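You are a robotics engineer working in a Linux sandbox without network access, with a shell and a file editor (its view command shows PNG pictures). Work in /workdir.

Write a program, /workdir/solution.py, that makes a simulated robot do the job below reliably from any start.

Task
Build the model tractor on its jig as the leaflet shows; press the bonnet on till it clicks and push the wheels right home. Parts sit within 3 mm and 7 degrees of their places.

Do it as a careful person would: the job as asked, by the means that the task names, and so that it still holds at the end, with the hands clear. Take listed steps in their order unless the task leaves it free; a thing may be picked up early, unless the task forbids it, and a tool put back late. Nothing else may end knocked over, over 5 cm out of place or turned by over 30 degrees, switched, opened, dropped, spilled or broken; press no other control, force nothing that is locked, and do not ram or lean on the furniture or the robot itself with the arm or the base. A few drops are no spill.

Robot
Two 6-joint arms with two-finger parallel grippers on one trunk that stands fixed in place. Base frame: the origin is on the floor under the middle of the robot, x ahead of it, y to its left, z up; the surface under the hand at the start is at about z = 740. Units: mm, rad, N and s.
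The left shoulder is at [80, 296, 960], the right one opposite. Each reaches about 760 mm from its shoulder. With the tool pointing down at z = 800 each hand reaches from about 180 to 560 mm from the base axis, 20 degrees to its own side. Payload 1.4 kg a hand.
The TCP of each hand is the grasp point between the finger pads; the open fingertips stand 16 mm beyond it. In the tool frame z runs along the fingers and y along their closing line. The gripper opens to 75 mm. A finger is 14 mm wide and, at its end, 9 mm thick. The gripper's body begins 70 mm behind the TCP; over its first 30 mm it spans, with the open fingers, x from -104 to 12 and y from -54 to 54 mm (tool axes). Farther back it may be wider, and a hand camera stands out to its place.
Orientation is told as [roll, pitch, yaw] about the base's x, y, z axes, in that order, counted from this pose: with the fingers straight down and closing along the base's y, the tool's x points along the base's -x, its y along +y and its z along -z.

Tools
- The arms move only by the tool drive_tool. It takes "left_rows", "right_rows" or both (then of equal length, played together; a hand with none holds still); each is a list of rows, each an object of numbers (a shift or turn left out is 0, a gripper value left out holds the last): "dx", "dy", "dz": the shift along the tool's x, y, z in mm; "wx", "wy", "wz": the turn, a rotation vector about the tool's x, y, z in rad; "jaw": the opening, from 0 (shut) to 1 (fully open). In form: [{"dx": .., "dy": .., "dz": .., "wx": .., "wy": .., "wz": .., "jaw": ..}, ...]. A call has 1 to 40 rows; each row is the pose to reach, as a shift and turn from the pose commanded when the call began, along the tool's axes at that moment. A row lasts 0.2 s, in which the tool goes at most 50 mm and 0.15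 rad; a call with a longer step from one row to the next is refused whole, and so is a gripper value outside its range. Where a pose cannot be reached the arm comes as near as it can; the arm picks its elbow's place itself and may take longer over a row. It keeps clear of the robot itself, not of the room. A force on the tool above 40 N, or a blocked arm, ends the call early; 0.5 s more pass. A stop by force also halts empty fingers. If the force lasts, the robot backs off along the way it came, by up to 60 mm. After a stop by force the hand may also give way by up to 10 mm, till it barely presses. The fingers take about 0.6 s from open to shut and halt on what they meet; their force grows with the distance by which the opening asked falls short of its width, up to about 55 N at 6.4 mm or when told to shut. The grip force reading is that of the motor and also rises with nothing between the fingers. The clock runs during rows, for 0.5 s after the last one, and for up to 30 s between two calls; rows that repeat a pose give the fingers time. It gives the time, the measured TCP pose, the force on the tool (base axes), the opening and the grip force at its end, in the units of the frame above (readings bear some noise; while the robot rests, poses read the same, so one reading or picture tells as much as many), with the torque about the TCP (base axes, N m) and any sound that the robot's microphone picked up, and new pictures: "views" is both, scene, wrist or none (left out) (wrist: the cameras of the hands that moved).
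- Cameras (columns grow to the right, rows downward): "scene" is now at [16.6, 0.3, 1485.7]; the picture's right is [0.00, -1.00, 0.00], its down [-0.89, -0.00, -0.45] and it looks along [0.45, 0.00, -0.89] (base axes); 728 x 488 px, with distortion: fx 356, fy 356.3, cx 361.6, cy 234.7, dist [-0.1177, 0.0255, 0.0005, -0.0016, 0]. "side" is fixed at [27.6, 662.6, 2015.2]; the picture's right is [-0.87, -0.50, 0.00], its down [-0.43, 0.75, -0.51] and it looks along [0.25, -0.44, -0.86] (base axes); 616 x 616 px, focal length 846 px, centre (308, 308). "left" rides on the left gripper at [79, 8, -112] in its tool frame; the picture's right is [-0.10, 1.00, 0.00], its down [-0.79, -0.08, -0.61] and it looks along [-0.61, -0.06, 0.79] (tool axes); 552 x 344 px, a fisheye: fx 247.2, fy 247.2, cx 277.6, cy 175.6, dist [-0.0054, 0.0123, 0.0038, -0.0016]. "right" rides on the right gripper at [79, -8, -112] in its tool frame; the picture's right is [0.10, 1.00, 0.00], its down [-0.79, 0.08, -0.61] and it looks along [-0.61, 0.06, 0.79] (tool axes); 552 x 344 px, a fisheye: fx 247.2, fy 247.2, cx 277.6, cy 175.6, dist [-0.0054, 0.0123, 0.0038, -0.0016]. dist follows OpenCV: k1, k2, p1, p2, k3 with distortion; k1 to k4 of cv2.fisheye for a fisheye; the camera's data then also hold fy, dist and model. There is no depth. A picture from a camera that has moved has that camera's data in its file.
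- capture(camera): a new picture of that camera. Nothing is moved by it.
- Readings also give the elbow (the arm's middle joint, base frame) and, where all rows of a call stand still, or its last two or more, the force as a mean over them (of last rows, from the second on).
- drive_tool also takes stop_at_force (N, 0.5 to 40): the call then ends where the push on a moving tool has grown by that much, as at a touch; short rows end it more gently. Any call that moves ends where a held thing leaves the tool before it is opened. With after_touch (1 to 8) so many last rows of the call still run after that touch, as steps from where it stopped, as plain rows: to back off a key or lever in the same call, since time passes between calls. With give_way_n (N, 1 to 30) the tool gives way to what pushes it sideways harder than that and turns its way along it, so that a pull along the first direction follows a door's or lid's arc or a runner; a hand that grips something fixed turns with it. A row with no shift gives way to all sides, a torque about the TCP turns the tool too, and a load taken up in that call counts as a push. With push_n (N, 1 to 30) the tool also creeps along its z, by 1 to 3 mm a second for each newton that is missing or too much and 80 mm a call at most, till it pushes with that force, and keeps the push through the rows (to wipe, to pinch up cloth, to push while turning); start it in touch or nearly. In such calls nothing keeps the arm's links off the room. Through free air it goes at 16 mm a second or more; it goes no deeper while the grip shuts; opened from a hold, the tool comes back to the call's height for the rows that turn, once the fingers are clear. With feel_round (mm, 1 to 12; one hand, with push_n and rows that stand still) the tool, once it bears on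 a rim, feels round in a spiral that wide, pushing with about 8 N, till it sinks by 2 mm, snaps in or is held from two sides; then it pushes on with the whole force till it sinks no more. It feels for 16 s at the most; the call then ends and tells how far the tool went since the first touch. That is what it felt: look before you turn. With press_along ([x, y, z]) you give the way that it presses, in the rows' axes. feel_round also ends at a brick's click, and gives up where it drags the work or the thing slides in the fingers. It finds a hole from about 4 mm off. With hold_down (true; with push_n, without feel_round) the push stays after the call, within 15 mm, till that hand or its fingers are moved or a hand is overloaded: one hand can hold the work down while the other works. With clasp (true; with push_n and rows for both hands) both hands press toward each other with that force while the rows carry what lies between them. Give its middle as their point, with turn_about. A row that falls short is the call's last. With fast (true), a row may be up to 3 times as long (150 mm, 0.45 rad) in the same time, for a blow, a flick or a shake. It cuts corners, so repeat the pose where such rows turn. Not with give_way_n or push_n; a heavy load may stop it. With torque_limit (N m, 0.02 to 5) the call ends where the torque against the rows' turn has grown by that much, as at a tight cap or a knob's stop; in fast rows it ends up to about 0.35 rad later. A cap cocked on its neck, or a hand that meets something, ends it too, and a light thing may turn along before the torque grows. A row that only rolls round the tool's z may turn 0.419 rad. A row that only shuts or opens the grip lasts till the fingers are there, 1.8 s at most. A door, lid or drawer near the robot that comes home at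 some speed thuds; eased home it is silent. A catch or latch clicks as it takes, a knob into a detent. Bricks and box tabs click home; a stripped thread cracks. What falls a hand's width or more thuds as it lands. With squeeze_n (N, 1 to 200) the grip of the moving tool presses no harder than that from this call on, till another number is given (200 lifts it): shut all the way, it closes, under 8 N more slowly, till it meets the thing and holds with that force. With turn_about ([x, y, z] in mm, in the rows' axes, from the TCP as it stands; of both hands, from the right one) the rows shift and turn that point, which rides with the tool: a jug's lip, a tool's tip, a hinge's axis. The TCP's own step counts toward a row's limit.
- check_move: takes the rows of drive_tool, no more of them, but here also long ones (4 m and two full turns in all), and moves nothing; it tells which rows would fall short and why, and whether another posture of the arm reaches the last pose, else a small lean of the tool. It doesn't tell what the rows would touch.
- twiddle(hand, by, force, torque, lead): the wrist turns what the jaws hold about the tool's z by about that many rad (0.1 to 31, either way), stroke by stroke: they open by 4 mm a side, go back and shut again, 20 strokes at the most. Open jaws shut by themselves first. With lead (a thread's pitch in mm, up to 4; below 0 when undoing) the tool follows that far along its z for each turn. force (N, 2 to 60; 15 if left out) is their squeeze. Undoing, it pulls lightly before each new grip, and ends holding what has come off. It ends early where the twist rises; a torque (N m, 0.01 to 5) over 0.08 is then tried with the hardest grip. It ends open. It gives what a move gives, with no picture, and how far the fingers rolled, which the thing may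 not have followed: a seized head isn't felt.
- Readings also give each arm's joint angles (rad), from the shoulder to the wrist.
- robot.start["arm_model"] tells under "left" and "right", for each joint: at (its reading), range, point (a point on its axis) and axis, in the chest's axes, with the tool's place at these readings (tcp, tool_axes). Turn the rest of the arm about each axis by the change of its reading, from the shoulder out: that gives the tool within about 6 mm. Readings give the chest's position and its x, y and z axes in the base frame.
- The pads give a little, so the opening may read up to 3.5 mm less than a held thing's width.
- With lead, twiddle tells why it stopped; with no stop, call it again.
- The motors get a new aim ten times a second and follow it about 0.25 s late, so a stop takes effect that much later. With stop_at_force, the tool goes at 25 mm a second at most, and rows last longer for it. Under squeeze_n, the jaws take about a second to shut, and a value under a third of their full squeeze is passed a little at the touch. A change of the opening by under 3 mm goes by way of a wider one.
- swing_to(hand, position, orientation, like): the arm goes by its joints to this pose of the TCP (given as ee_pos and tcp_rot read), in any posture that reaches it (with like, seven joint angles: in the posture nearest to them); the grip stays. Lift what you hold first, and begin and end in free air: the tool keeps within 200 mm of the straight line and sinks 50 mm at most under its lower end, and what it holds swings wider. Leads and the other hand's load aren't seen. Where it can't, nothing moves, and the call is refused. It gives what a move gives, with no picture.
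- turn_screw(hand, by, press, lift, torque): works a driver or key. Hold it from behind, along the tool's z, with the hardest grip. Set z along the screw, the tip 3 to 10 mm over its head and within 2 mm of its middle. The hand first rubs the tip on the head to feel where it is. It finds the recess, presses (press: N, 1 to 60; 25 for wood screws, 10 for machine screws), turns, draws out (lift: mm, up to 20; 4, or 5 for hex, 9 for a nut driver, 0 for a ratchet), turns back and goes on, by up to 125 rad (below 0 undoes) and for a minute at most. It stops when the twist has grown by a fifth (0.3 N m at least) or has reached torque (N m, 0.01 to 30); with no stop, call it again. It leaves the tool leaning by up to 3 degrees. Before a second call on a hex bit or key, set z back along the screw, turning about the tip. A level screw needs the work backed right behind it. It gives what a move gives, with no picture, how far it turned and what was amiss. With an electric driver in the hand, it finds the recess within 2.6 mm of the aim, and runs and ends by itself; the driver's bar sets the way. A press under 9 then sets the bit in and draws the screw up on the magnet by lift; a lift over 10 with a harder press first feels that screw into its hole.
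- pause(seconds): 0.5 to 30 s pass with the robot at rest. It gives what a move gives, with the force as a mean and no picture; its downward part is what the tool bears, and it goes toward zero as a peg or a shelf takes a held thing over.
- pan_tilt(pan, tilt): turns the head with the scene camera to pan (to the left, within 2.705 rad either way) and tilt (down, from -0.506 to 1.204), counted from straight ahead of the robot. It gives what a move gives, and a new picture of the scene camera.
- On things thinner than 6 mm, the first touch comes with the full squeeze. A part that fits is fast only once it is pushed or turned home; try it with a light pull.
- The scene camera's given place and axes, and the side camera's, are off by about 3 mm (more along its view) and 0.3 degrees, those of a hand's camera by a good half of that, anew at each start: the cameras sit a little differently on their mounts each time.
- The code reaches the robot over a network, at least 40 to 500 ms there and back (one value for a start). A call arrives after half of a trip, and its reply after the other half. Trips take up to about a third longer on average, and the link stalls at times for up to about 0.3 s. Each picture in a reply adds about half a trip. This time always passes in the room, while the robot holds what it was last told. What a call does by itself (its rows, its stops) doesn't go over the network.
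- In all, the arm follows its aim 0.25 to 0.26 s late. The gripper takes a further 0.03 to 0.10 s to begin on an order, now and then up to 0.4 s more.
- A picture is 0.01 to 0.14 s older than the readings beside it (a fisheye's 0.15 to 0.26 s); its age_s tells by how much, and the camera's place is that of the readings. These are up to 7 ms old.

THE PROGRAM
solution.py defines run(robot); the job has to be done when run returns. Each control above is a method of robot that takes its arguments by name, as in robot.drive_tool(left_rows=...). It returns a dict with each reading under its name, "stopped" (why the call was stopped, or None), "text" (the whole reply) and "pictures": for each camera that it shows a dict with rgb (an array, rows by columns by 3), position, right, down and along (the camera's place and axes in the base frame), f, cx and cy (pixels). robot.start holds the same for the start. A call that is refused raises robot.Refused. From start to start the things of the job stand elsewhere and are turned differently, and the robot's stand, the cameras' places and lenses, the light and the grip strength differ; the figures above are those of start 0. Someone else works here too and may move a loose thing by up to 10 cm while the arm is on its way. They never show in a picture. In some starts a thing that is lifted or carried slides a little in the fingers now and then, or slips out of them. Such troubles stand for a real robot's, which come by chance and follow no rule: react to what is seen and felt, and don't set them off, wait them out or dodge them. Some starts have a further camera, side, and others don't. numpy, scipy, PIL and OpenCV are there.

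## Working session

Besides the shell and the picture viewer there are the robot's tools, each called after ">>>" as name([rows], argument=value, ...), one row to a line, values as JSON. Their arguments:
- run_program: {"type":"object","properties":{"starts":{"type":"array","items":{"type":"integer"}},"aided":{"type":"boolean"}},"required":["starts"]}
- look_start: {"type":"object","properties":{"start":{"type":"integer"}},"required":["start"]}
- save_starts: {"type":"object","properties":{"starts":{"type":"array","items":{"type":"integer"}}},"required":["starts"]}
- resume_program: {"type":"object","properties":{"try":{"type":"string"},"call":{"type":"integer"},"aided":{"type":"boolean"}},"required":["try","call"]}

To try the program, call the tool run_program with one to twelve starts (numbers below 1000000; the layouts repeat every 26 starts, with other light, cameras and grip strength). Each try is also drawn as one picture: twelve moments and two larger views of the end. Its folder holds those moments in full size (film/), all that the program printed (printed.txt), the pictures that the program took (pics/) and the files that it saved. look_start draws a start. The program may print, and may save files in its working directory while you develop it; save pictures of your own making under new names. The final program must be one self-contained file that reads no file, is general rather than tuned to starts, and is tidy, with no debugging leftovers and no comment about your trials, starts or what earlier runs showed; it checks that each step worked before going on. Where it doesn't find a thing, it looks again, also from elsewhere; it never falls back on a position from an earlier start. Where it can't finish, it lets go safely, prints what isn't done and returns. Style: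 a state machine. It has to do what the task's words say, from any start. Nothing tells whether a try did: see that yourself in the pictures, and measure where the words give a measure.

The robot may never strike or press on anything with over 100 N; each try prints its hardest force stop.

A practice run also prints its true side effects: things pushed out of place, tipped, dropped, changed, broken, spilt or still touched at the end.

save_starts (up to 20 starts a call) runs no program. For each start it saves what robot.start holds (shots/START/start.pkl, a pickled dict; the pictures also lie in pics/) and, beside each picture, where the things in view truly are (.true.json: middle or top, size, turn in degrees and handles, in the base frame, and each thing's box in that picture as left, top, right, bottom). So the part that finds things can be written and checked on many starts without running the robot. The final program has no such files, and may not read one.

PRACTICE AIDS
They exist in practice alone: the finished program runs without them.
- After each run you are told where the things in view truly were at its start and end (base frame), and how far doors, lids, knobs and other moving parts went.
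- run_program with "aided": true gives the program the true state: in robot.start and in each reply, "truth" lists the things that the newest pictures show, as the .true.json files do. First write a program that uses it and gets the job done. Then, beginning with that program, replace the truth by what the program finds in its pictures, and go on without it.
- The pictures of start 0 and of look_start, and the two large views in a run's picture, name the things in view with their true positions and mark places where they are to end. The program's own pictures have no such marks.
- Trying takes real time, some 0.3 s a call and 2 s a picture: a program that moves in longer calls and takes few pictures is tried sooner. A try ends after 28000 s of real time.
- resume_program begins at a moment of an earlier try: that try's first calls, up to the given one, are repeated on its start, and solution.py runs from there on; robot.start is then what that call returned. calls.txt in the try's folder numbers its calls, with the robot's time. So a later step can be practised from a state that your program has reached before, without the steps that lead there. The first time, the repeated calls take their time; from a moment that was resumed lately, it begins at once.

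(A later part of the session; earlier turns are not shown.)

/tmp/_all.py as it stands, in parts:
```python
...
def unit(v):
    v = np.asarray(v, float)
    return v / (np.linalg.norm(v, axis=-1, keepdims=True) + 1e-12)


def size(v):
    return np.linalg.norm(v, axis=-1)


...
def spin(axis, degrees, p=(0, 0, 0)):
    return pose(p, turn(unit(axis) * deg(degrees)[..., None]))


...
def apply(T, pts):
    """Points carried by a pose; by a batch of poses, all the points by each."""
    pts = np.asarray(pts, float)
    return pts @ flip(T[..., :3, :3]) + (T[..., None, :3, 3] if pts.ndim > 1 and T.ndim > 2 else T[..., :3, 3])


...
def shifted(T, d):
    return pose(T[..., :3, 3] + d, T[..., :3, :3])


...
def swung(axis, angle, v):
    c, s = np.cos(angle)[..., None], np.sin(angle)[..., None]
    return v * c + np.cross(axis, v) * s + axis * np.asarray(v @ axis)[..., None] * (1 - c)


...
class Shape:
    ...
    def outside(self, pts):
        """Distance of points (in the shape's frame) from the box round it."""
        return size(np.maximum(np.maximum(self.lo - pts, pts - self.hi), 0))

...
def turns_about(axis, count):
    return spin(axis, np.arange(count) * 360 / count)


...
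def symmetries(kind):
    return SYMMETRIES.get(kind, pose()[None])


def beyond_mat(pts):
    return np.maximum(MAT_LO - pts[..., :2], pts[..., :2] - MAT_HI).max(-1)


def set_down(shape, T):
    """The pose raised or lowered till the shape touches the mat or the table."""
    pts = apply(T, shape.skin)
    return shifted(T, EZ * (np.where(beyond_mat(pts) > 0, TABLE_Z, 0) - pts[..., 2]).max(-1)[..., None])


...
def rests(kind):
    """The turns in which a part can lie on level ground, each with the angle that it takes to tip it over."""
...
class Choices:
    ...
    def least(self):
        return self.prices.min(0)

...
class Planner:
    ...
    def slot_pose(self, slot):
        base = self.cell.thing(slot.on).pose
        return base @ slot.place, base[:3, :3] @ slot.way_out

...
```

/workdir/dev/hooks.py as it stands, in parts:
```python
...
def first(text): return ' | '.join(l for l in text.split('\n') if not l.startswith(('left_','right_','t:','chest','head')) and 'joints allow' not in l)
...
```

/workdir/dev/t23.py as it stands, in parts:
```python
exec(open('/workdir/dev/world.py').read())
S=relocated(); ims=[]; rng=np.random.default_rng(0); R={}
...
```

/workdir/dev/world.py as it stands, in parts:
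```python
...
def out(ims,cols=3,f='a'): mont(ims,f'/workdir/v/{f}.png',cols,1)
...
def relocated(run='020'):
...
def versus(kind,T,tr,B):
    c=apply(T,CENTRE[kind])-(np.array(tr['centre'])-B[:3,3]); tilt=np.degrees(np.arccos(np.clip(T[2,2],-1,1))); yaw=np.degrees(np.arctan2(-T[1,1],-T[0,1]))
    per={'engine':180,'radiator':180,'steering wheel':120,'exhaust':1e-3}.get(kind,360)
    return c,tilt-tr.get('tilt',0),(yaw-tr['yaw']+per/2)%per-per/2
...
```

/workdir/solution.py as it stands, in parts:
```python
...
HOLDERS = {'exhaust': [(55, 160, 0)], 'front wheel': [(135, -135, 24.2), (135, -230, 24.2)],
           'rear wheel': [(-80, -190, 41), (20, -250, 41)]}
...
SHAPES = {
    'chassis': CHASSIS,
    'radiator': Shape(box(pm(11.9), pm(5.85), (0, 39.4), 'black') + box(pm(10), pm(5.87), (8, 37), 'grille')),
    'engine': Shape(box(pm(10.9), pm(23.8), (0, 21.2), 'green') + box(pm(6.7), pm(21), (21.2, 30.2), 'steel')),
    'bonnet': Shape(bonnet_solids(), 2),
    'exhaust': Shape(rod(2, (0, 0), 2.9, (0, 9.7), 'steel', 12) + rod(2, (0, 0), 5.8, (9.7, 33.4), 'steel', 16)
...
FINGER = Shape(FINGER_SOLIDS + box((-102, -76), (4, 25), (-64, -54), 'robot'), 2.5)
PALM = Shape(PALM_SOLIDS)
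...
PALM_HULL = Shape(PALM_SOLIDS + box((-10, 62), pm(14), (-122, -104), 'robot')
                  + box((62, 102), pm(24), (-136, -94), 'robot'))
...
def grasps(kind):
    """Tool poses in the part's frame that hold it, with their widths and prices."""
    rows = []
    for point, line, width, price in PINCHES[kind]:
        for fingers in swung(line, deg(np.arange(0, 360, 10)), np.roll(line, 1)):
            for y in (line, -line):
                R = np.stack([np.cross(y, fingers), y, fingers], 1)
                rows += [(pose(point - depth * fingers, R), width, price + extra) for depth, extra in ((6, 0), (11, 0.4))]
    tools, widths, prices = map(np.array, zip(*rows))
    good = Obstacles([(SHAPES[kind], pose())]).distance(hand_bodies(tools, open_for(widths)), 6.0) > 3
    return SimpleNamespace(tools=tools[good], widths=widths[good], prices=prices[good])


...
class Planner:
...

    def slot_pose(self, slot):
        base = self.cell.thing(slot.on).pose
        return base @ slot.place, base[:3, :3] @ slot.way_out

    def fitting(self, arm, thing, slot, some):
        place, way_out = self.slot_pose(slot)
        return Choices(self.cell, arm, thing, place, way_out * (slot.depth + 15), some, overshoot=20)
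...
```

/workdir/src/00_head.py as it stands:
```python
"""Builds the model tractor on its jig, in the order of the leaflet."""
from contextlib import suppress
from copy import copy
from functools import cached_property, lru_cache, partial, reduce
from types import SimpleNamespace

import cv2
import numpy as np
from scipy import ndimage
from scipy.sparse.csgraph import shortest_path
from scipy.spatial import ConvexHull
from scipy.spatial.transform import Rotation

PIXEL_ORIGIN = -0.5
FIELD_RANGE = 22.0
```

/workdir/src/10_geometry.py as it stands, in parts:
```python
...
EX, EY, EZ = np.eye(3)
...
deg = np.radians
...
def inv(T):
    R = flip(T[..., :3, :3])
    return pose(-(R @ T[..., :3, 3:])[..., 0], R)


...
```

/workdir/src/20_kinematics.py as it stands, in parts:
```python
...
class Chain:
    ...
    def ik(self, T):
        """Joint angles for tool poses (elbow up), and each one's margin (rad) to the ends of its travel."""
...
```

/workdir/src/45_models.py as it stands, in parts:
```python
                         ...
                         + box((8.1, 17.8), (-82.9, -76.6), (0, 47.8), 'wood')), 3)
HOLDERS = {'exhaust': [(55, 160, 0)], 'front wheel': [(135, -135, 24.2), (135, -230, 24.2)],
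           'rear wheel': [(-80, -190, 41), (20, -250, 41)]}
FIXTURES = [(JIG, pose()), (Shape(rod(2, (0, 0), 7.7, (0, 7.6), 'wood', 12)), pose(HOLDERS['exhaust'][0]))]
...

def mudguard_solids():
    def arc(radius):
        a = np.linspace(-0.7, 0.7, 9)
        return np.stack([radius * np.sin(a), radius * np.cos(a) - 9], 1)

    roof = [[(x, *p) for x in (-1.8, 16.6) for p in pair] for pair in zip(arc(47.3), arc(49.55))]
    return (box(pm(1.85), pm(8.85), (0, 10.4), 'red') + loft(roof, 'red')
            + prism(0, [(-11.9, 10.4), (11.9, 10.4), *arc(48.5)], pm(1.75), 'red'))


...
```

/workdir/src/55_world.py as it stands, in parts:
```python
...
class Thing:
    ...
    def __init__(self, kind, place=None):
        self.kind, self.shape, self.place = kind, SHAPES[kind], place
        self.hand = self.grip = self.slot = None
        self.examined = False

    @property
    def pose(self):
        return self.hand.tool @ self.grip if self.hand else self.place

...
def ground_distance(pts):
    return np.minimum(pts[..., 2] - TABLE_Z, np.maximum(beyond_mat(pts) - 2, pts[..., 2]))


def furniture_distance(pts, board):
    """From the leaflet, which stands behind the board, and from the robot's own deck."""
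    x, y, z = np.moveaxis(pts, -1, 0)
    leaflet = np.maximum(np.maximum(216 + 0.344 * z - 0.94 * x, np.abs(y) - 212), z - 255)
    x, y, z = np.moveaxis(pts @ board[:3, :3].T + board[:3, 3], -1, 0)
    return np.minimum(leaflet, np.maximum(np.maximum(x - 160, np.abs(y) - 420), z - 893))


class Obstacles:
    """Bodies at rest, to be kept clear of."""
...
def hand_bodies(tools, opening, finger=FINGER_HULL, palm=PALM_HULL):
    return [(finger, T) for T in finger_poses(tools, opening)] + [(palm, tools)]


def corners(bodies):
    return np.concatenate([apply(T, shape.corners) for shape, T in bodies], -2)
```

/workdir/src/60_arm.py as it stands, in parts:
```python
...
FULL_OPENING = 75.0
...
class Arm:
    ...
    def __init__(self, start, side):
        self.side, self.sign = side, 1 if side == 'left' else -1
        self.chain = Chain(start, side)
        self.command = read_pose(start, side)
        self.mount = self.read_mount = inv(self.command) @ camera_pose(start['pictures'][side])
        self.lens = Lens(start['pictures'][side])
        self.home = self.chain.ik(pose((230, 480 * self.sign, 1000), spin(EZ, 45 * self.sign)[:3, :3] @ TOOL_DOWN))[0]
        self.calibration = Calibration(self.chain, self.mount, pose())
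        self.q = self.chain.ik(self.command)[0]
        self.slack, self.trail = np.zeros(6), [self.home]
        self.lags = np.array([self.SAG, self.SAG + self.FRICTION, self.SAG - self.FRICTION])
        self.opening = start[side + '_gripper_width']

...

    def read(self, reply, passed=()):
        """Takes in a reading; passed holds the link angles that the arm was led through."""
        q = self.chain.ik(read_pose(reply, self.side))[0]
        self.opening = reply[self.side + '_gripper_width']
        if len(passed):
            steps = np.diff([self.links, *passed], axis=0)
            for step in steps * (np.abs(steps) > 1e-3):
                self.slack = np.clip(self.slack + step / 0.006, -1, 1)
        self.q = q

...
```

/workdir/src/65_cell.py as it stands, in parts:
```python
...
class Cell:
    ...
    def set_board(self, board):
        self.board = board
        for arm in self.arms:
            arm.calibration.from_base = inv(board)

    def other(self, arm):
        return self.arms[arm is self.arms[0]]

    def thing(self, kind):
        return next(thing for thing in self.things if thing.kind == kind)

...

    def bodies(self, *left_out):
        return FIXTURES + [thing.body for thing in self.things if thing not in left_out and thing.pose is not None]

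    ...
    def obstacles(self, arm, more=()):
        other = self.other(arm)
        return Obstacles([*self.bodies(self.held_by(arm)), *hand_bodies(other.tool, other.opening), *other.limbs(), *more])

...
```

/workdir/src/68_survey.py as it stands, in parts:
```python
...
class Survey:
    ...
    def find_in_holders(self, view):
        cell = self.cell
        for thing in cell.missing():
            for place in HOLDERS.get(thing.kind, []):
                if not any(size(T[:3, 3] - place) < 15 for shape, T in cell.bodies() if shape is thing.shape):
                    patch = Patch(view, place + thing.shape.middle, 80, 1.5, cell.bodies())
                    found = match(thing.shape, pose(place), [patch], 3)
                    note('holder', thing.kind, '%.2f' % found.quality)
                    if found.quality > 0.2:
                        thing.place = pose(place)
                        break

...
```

```bash
cd /workdir && sed -i 's/if found.quality > 0.2:/if found.quality > 0.06:/' src/68_survey.py && cat > src/47_slots.py <<'EOF'
# ----------------------------------------------------------------------------------------------
# The leaflet's steps
# ----------------------------------------------------------------------------------------------
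def slot(name, place, depth, force=5.0, way_out=EZ, nose=0.0, on='chassis'):
    """Where a part belongs on what carries it, how deep it goes in, the push for it, the way that it comes out,
    and how far its leading face lies from its origin."""
    return SimpleNamespace(name=name, kind=name.split(',')[0], place=place, depth=depth, force=force,
                           way_out=np.asarray(way_out, float), nose=nose, on=on)


SIDES = ((1, 'right'), (-1, 'left'))
SLOTS = [
    slot('radiator', pose((0, 80.9, 45.9)), 5.8),
    slot('engine', pose((0, 39.8, 45.9)), 4.9),
    slot('bonnet', pose((0, 44.5, 70.8)), 15, 14),
    slot('exhaust', pose((0, 17.1, 22.0)), 9.6, on='bonnet'),
    slot('seat', pose((0, -56, 63.7)), 9.0),
    slot('steering wheel', pose((0, -16, 93.9)), 11.3),
    *[slot(f'mudguard, {side}', spin(EZ, 90 - 90 * s, (28 * s, -55, 58.7)), 10.0) for s, side in SIDES],
    *[slot(f'front wheel, {side}', pose((41 * s, 70, 31.7)), 15.6, 8, s * EX, 6.5) for s, side in SIDES],
    *[slot(f'rear wheel, {side}', pose((47.5 * s, -55, 49.7)), 23.4, 8, s * EX, 10.9) for s, side in SIDES],
]
EOF
cat > src/70_plan.py <<'EOF'
# ----------------------------------------------------------------------------------------------
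# Grasps, and the order of grasps that takes a part from where it is to its slot
# ----------------------------------------------------------------------------------------------
def roof_pinch(degrees, x, line, width, price):
    """A pinch on a mudguard's roof, at some angle from its top."""
    R = spin(EX, degrees)[:3, :3]
    return R @ (x, 0, 48.4 if line is EZ else 45) - 9 * EZ, R @ line, width, price


# Where the pads may meet a part: the point between them, the closing line, the width, and a price.
PINCHES = {
    'engine': [((0, 0, 16), EX, 21.8, 0), ((0, 10, 16), EX, 21.8, 0.3), ((0, 0, 14), EY, 47.6, 0.2)],
    'radiator': [((0, 0, 29), EX, 23.8, 0), ((0, 0, 31), EY, 11.7, 0.2), ((0, 0, 20), EX, 23.8, 0.2),
                 ((0, 0, 9), EY, 11.7, 0.4)],
    'bonnet': [((0, y, 11), EX, 36.2, abs(y) / 50) for y in (0, -18, 18)],
    'exhaust': [((0, 0, 27), EX, 11.6, 0), ((0, 0, 17), EX, 11.6, 0.4)],
    'seat': [((0, -7, 23), EX, 27.1, 0), ((0, -11.5, 31), EY, 4.8, 0.8), ((0, -1, 19), EY, 25.4, 1.0),
             ((0, 0, 7), EX, 13.7, 0.3), ((0, 0, 7), EY, 13.7, 0.3)],
    'steering wheel': [((0, 0, 9.7), swung(EZ, deg(a), EX), 33.8, 0) for a in (0, 15, 30, 45)],
    'mudguard': [((7.4, 0, 28), EY, 63.8, 0), ((0, 0, 10), EX, 3.6, 0.3)]
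    + [roof_pinch(a, 7.4, EX, 18.4, 0.2 + abs(a) / 60) for a in (0, -25, 25)]
    + [roof_pinch(a, 10, EZ, 2.6, 0.4 + abs(a) / 60) for a in (0, -25, 25)],
    'front wheel': [((0, 0, 0), EY, 46.2, 0), ((0, 0, 16), EX, 11.9, 0.2)],
    'rear wheel': [((0, 0, 32), EX, 20.5, 0)],
}
BACK_OFF = 34.0
LIFT = 25.0
SPARE_TO_TAKE, SPARE_TO_LEAVE = 14.0, 8.0
REGRASP_PRICE = 3.0


def open_for(width, spare=SPARE_TO_TAKE):
    return np.minimum(width + spare, FULL_OPENING)


@lru_cache
def grasps(kind):
    """Tool poses in the part's frame that hold it, with their widths and prices."""
    rows = []
    for point, line, width, price in PINCHES[kind]:
        for fingers in swung(line, deg(np.arange(0, 360, 10)), unit(np.cross(line, EY if abs(line[0]) > 0.99 else EX))):
            for y in (line, -line):
                R = np.stack([np.cross(y, fingers), y, fingers], 1)
                rows += [(pose(point - depth * fingers, R), width, price + extra) for depth, extra in ((6, 0), (11, 0.4))]
    tools, widths, prices = map(np.array, zip(*rows))
    good = Obstacles([(SHAPES[kind], pose())]).distance(hand_bodies(tools, open_for(widths)), 6.0) > 3
    return SimpleNamespace(tools=tools[good], widths=widths[good], prices=prices[good])


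def backed(tools, distance=BACK_OFF):
    return tools @ pose(-distance * EZ)


def shortfall(value, good, least):
    return np.where(value < least, np.inf, (np.maximum(good - value, 0) / (good - least)) ** 2)


class Choices:
    """What each grasp costs an arm with a part at some sites, for each turn that leaves the part as it is.

    The prices begin as lower bounds; the room round the hand is checked only at sites that are asked about."""

    def __init__(self, cell, arm, thing, sites, some, way_out, spare, overshoot):
        self.cell, self.arm, self.way_out, self.obstacles = cell, arm, way_out, Obstacles(cell.bodies(thing))
        self.places = sites[:, None] @ symmetries(thing.kind)
        self.some, self.openings = some, open_for(some.widths, spare)
        self.prices = np.full(self.places.shape[:2] + some.widths.shape, np.inf)
        which = np.nonzero(self.places[:, :, 2, :3] @ some.tools[:, :3, 2].T < 0.2)
        tools = self.tools(*which)
        margin = arm.chain.ik(cell.board @ tools)[1]
        which, tools, margin = tuple(index[margin > 0.07] for index in which), tools[margin > 0.07], margin[margin > 0.07]
        if len(tools):
            passed = np.stack([backed(tools), shifted(tools, way_out), shifted(tools, -overshoot * unit(way_out))])
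            margin = np.minimum(margin, arm.chain.ik(cell.board @ passed)[1].min(0))
            ground = ground_distance(corners(hand_bodies(tools, self.openings[which[2]], FINGER, PALM))).min(-1)
            self.prices[which] = (shortfall(margin, 0.2, 0.07) + shortfall(ground, 3.0, -0.5)
                                  + 0.8 * np.maximum(tools[:, 2, 2] + 0.7, 0) + arm.dislike(tools))
        self.exact, self.least = np.isinf(self.prices), self.prices.min(1)

    def tools(self, site, turns, grasp):
        return self.places[site, turns] @ self.some.tools[grasp]

    def best_place(self, site, grasp):
        return self.places[site, self.prices[site, :, grasp].argmin()]

    def check(self, site):
        """Makes the least prices at a site exact; tells whether any was not."""
        prices, exact = self.prices[site], self.exact[site]
        for rounds in count():
            which = np.nonzero(~exact[prices.argmin(0), np.arange(prices.shape[1])])[0]
            if len(which) == 0:
                self.least[site] = prices.min(0)
                return rounds > 0
            turns = prices[:, which].argmin(0)
            tools, openings = self.tools(site, turns, which), self.openings[which]
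            limbs = self.arm.limbs(self.arm.chain.ik(self.cell.board @ tools)[0])
            whole = corners(hand_bodies(tools, openings) + limbs)
            extra = shortfall(furniture_distance(whole, self.cell.board).min(-1), 20, 6)
            extra += shortfall(ground_distance(corners(limbs + [(PALM_HULL, tools)])).min(-1), 15, 5)
            for passed in (tools, backed(tools, BACK_OFF / 2), backed(tools), shifted(tools, self.way_out)):
                good = np.isfinite(extra)
                extra[good] += shortfall(self.obstacles.distance(hand_bodies(passed[good], openings[good]), 6.0), 6.0, 0.5) / 2
            prices[turns, which] += extra
            exact[turns, which] = True


class Meetings:
    """What it costs to pass a part in the air from each grasp of one arm to each grasp of the other."""

    def __init__(self, cell, giver, thing, some):
        self.cell, self.giver, self.taker, self.some = cell, giver, cell.other(giver), some
        turns = symmetries(thing.kind)
        self.turns = turns[::max(1, len(turns) // 16)]
        self.onward = (self.turns[:, None] @ some.tools).reshape(-1, 4, 4)
        facing = (some.tools[:, :3, 2] @ self.onward[:, :3, 2].T).astype(np.float32)
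        self.prices = REGRASP_PRICE + shortfall(-facing, 0.0, -0.5).astype(np.float32)
        self.exact, self.spots = np.isinf(self.prices), {}

    @cached_property
    def held_out(self):
        """Tool poses (base frame) in which the giver can hold a part out between the arms."""
        draw, n = self.cell.random.uniform, 4000
        tools = pose(np.stack([draw(300, 430, n), draw(-90, 90, n), draw(930, 1030, n)], 1),
                     Rotation.random(n, random_state=1).as_matrix())
        tools = tools[(self.giver.chain.ik(tools)[1] > 0.25) & (tools[:, 2, 2] < 0.2)][:250]
        return tools[self.prices_for(self.giver, tools) < 1]

    def prices_for(self, arm, tools):
        margin = np.minimum(*(arm.chain.ik(T)[1] for T in (tools, backed(tools, 50))))
        prices = shortfall(margin, 0.3, 0.1) + 0.5 * np.maximum(tools[..., 2, 2] + 0.5, 0)
        good = np.isfinite(prices)
        if good.any():
            tools = inv(self.cell.board) @ tools[good]
            pts = corners([(PALM_HULL, tools), (PALM_HULL, backed(tools, 50))])
            prices[good] += (shortfall(furniture_distance(pts, self.cell.board).min(-1), 40, 20) + arm.dislike(tools)
                             + shortfall(pts[..., 2].min(-1), 150, 125))
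        return prices

    def check(self, gives, takes):
        """Makes the prices of these pairs of grasps exact."""
        widths = self.some.widths
        for give in np.unique(gives):
            some = takes[gives == give]
            tools, openings = inv(self.some.tools[give]) @ self.onward[some], open_for(widths[some % len(widths)])
            extra = np.zeros(len(some))
            for opening, ours, theirs in ((widths[give], 0, 0), (widths[give], 0, 15), (open_for(widths[give]), 0, 0),
                                          (open_for(widths[give]), 15, 0)):
                good, hand = np.isfinite(extra), Obstacles(hand_bodies(backed(pose(), ours), opening))
                near = hand.distance(hand_bodies(backed(tools[good], theirs), openings[good]), 10.0)
                extra[good] += shortfall(near, 10.0, 4.0) / 3
            for i in np.nonzero(np.isfinite(extra))[0]:
                prices = self.prices_for(self.taker, self.held_out @ tools[i])
                extra[i] += prices.min()
                self.spots[give, some[i]] = inv(self.cell.board) @ self.held_out[prices.argmin()]
            self.prices[give, some] += extra
            self.exact[give, some] = True


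class Plan:
    """The cheapest way for a part into a slot, by at most two changes of grasp; step is what to do first."""

    def __init__(self, cell, thing, slot):
        self.cell, self.thing, self.some = cell, thing, grasps(thing.kind)
        if thing.hand:
            self.some = SimpleNamespace(tools=np.concatenate([[inv(thing.grip)], self.some.tools]),
                                        widths=np.r_[thing.width, self.some.widths], prices=np.r_[np.inf, self.some.prices])
        place, way_out = cell.slot_pose(slot)
        self.fits = self.choices(place[None], way_out * (slot.depth + 15), SPARE_TO_LEAVE, 15)
        self.entry = np.full((2, len(self.some.tools)), np.inf)
        if thing.hand:
            self.entry[cell.arms.index(thing.hand), 0] = 0
        else:
            self.picks = self.choices(thing.place[None])
            for a, choices in enumerate(self.picks):
                choices.check(0)
                self.entry[a] = choices.least[0] + self.some.prices
        for choices in self.fits:
            choices.check(0)
        self.price, self.step = self.solve(0)
        for _ in range(80 if self.price > REGRASP_PRICE + 0.5 else 0):
            solved = self.solve(2)
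            if solved:
                self.price, self.step = solved
                break

    def choices(self, sites, way_out=EZ * LIFT, spare=SPARE_TO_TAKE, overshoot=8.0):
        return [Choices(self.cell, arm, self.thing, sites, self.some, way_out, spare, overshoot) for arm in self.cell.arms]

    @cached_property
    def meetings(self):
        return [Meetings(self.cell, arm, self.thing, self.some) for arm in self.cell.arms]

    @cached_property
    def stations(self):
        """The choices at free spots of the mat, with the part set down in each way; and each such site's price."""
        shape, spots = self.thing.shape, np.mgrid[-85:110:15, -265:270:15, 15:16].reshape(3, -1).T.astype(float)
        room = np.min([other.outside(apply(inv(T), spots)) for other, T in self.cell.bodies(self.thing)], 0)
        room = np.minimum(room - shape.radius, 60) * (beyond_mat(spots) < -shape.radius - 3)
        spots = [spots[np.argmax(room - size(spots[:, :2] - wish) / 6)] for wish in ((-40, 210), (-80, 0), (20, -150))]
        ways = [(R, steadiness) for steadiness, R in rests(self.thing.kind) if steadiness > 9 and self.thing.kind not in HOLDERS]
        sites = [pose(spot) @ T @ pose(R=R) @ pose(-shape.middle) for spot in spots for R, _ in ways for T in turns_about(EZ, 8)]
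        prices = [REGRASP_PRICE + 10 / steadiness for _ in spots for _, steadiness in ways for _ in range(8)]
        return self.choices(set_down(shape, np.array(sites or [pose()]))), np.array(prices or [np.inf])

    def solve(self, changes):
        """The price and the first step; None if a lower bound on the way had to be made exact."""
        arms, some = self.cell.arms, self.some
        values, options = [np.array([choices.least[0] for choices in self.fits])], []
        for _ in range(changes):
            (stations, site_prices), onward = self.stations, values[-1] + some.prices
            from_site = site_prices + np.min([(stations[a].least + onward[a]).min(1) for a in (0, 1)], 0)
            by_site = [choices.least + from_site[:, None] for choices in stations]
            by_hand = [meetings.prices + np.tile(onward[1 - a], len(meetings.turns)).astype(np.float32)
                       for a, meetings in enumerate(self.meetings)]
            options.append((by_site, by_hand))
            values.append(np.array([np.minimum.reduce([values[0][a], by_site[a].min(0), by_hand[a].min(1)]) for a in (0, 1)]))
        entry, price, steps = self.entry, (self.entry + values[-1]).min(), []
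        while np.isfinite(price):
            a, g = np.unravel_index((entry + values[-1]).argmin(), entry.shape)
            if not steps and not self.thing.hand:
                steps.append(SimpleNamespace(kind='take', arm=arms[a], place=self.picks[a].best_place(0, g),
                                             grasp=some.tools[g], width=some.widths[g]))
            if values[0][a, g] <= values.pop()[a, g] if len(values) > 1 else True:
                steps.append(SimpleNamespace(kind='insert', arm=arms[a], place=self.fits[a].best_place(0, g)))
                note('  plan %.1f' % price, *[f'{step.kind}/{step.arm.side}' for step in steps])
                return price, steps[0]
            by_site, by_hand = options.pop()
            if by_site[a][:, g].min() <= by_hand[a][g].min():
                stations, site = self.stations[0], by_site[a][:, g].argmin()
                if any([choices.check(site) for choices in stations]):
                    return None
                steps.append(SimpleNamespace(kind='put down', arm=arms[a], place=stations[a].best_place(site, g)))
                entry = np.array([choices.least[site] + some.prices for choices in stations])
            else:
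                meetings, taken = self.meetings[a], by_hand[a][g].argmin()
                if not meetings.exact[g, taken]:
                    totals = np.where(meetings.exact, np.inf, by_hand[a] + entry[a][:, None].astype(np.float32))
                    rows = np.argsort(totals.min(1))[:4]
                    best = np.argsort(totals[rows], 1)[:, :50]
                    finite = np.isfinite(np.take_along_axis(totals[rows], best, 1))
                    meetings.check(rows[np.nonzero(finite)[0]], best[finite])
                    return None
                steps.append(SimpleNamespace(kind='hand over', arm=arms[a], tool=meetings.spots[g, taken],
                                             grasp=meetings.onward[taken], width=some.widths[taken % len(some.widths)]))
                entry = np.full(entry.shape, np.inf)
                entry[1 - a, taken % len(some.widths)] = 0
        return np.inf, None
EOF
python3 - <<'EOF'
s=open('/workdir/src/00_head.py').read().replace("from types","from itertools import count\nfrom types"); open('/workdir/src/00_head.py','w').write(s)
s=open('/workdir/src/60_arm.py').read()
s=s.replace("self.slack, self.trail = np.zeros(6), [self.home]","self.slack, self.trail, self.letdowns = np.zeros(6), [self.home], []")
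s=s.replace('''    def read(self, reply''','''    def dislike(self, tools):
        """A price for tool poses like those at which a step has failed."""
        return sum(2.5 * np.exp(-(distance / 40) ** 2 - (angle / 25) ** 2)
                   for distance, angle in (apart(tools, tool) for tool in self.letdowns))

    def read(self, reply''')
open('/workdir/src/60_arm.py','w').write(s)
s=open('/workdir/src/65_cell.py').read()
s=s.replace('''    def bodies(self, *left_out):''','''    def slot_pose(self, slot):
        """Where a part belongs, and the way that it comes out."""
        base = self.thing(slot.on).pose
        return base @ slot.place, base[:3, :3] @ slot.way_out

    def bodies(self, *left_out):''')
open('/workdir/src/65_cell.py','w').write(s)
s=open('/workdir/src/55_world.py').read().replace("self.hand = self.grip = self.slot = None\n        self.examined = False\n\n    @property\n    def pose","self.hand = self.grip = self.width = self.slot = None\n        self.examined = False\n\n    @property\n    def pose"); open('/workdir/src/55_world.py','w').write(s)
EOF
cat > dev/t25.py <<'EOF'
exec(open('/workdir/dev/world.py').read())
S=relocated(); R={**pickle.load(open('dev/rec_52.pkl','rb')),**pickle.load(open('dev/rec_64.pkl','rb'))}
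note=lambda *a:print(*[x.replace('left','L').replace('right','R') for x in a],end=' ')
for s in map(int,sys.argv[1:]):
    c=S[s]; c.set_board(c.B)
    for a in c.arms: a.letdowns=[]
    for i,t in enumerate(c.things): t.place=R.get((s,i),t.place)
    for sl in SLOTS:
        t=[t for t in c.things if t.kind==sl.kind and not t.slot][0]; t0=time.time(); print(s,sl.name,end=' ')
        p=Plan(c,t,sl); print('%.1fs'%(time.time()-t0),'' if p.step else 'NONE'); t.slot=sl; t.place=c.slot_pose(sl)[0]
EOF
export OMP_NUM_THREADS=1 OPENBLAS_NUM_THREADS=1; python3 dev/t25.py 52 62 > /tmp/o1 & python3 dev/t25.py 64 76 > /tmp/o2; wait; cat /tmp/o1 /tmp/o2
```

```text
52 radiator   plan 0.0 take/L insert/L 2.2s 
52 engine   plan 0.3 take/L insert/L 1.1s 
52 bonnet   plan 0.1 take/L insert/L 0.3s 
52 exhaust   plan 0.0 take/L insert/L 1.8s 
52 seat   plan 0.5 take/L insert/L 0.4s 
52 steering wheel   plan 0.2 take/L insert/L 0.7s 
52 mudguard, right   plan 4.7 take/L hand over/L insert/R 1.6s 
52 mudguard, left   plan 4.1 take/L put down/L insert/L 0.9s 
52 front wheel, right   plan 1.3 take/L insert/L 2.6s 
52 front wheel, left   plan 3.2 take/R hand over/R insert/L 8.8s 
52 rear wheel, right   plan 0.8 take/R insert/R 1.2s 
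52 rear wheel, left   plan 0.6 take/R insert/R 1.3s 
62 radiator   plan 0.0 take/L insert/L 0.3s 
62 engine   plan 3.5 take/L hand over/L insert/R 2.7s 
62 bonnet   plan 0.3 take/L insert/L 0.1s 
62 exhaust   plan 0.0 take/L insert/L 0.8s 
62 seat   plan 1.0 take/L insert/L 0.1s 
62 steering wheel   plan 0.4 take/L insert/L 0.2s 
62 mudguard, right 0.5s NONE
62 mudguard, left   plan 5.4 take/R hand over/R insert/L 0.7s 
62 front wheel, right   plan 3.7 take/R hand over/R insert/L 1.9s 
62 front wheel, left   plan 4.2 take/R hand over/R insert/L 2.6s 
62 rear wheel, right   plan 0.0 take/R insert/R 0.6s 
62 rear wheel, left   plan 0.0 take/R insert/R 0.7s 
64 radiator   plan 0.4 take/L insert/L 2.3s 
64 engine   plan 0.3 take/L insert/L 1.2s 
64 bonnet   plan 0.0 take/L insert/L 0.2s 
64 exhaust   plan 0.0 take/L insert/L 1.9s 
64 seat   plan 5.2 take/L put down/L insert/L 1.8s 
64 steering wheel   plan 0.3 take/L insert/L 0.6s 
64 mudguard, right   plan 4.2 take/L hand over/L insert/R 2.5s 
64 mudguard, left   plan 4.5 take/R hand over/R insert/L 1.2s 
64 front wheel, right   plan 3.2 take/R hand over/R insert/L 12.8s 
64 front wheel, left   plan 3.2 take/R hand over/R insert/L 5.6s 
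64 rear wheel, right   plan 0.0 take/R insert/R 0.7s 
64 rear wheel, left   plan 0.0 take/R insert/R 0.6s 
76 radiator   plan 0.0 take/L insert/L 0.2s 
76 engine   plan 0.3 take/L insert/L 0.1s 
76 bonnet   plan 0.3 take/L insert/L 0.1s 
76 exhaust   plan 0.0 take/L insert/L 0.8s 
76 seat   plan 1.2 take/R insert/R 0.1s 
76 steering wheel   plan 0.4 take/L insert/L 0.2s 
76 mudguard, right 0.6s NONE
76 mudguard, left   plan 3.9 take/L hand over/L insert/R 1.0s 
76 front wheel, right   plan 3.7 take/R hand over/R insert/L 1.9s 
76 front wheel, left   plan 4.3 take/R hand over/R insert/L 2.6s 
76 rear wheel, right   plan 0.0 take/R insert/R 0.6s 
76 rear wheel, left   plan 0.0 take/R insert/R 0.7s 
```

```bash
cd /workdir; wc -l src/*.py dev/hooks.py
```

```text
    16 src/00_head.py
   120 src/10_geometry.py
    92 src/20_kinematics.py
    69 src/25_calibration.py
   187 src/30_mat.py
   170 src/40_shape.py
    96 src/45_models.py
    22 src/47_slots.py
   146 src/50_sight.py
   186 src/52_search.py
    75 src/55_world.py
   147 src/60_arm.py
   235 src/65_cell.py
   154 src/68_survey.py
   247 src/70_plan.py
   154 src/80_hands.py
    52 dev/hooks.py
  2168 total
```

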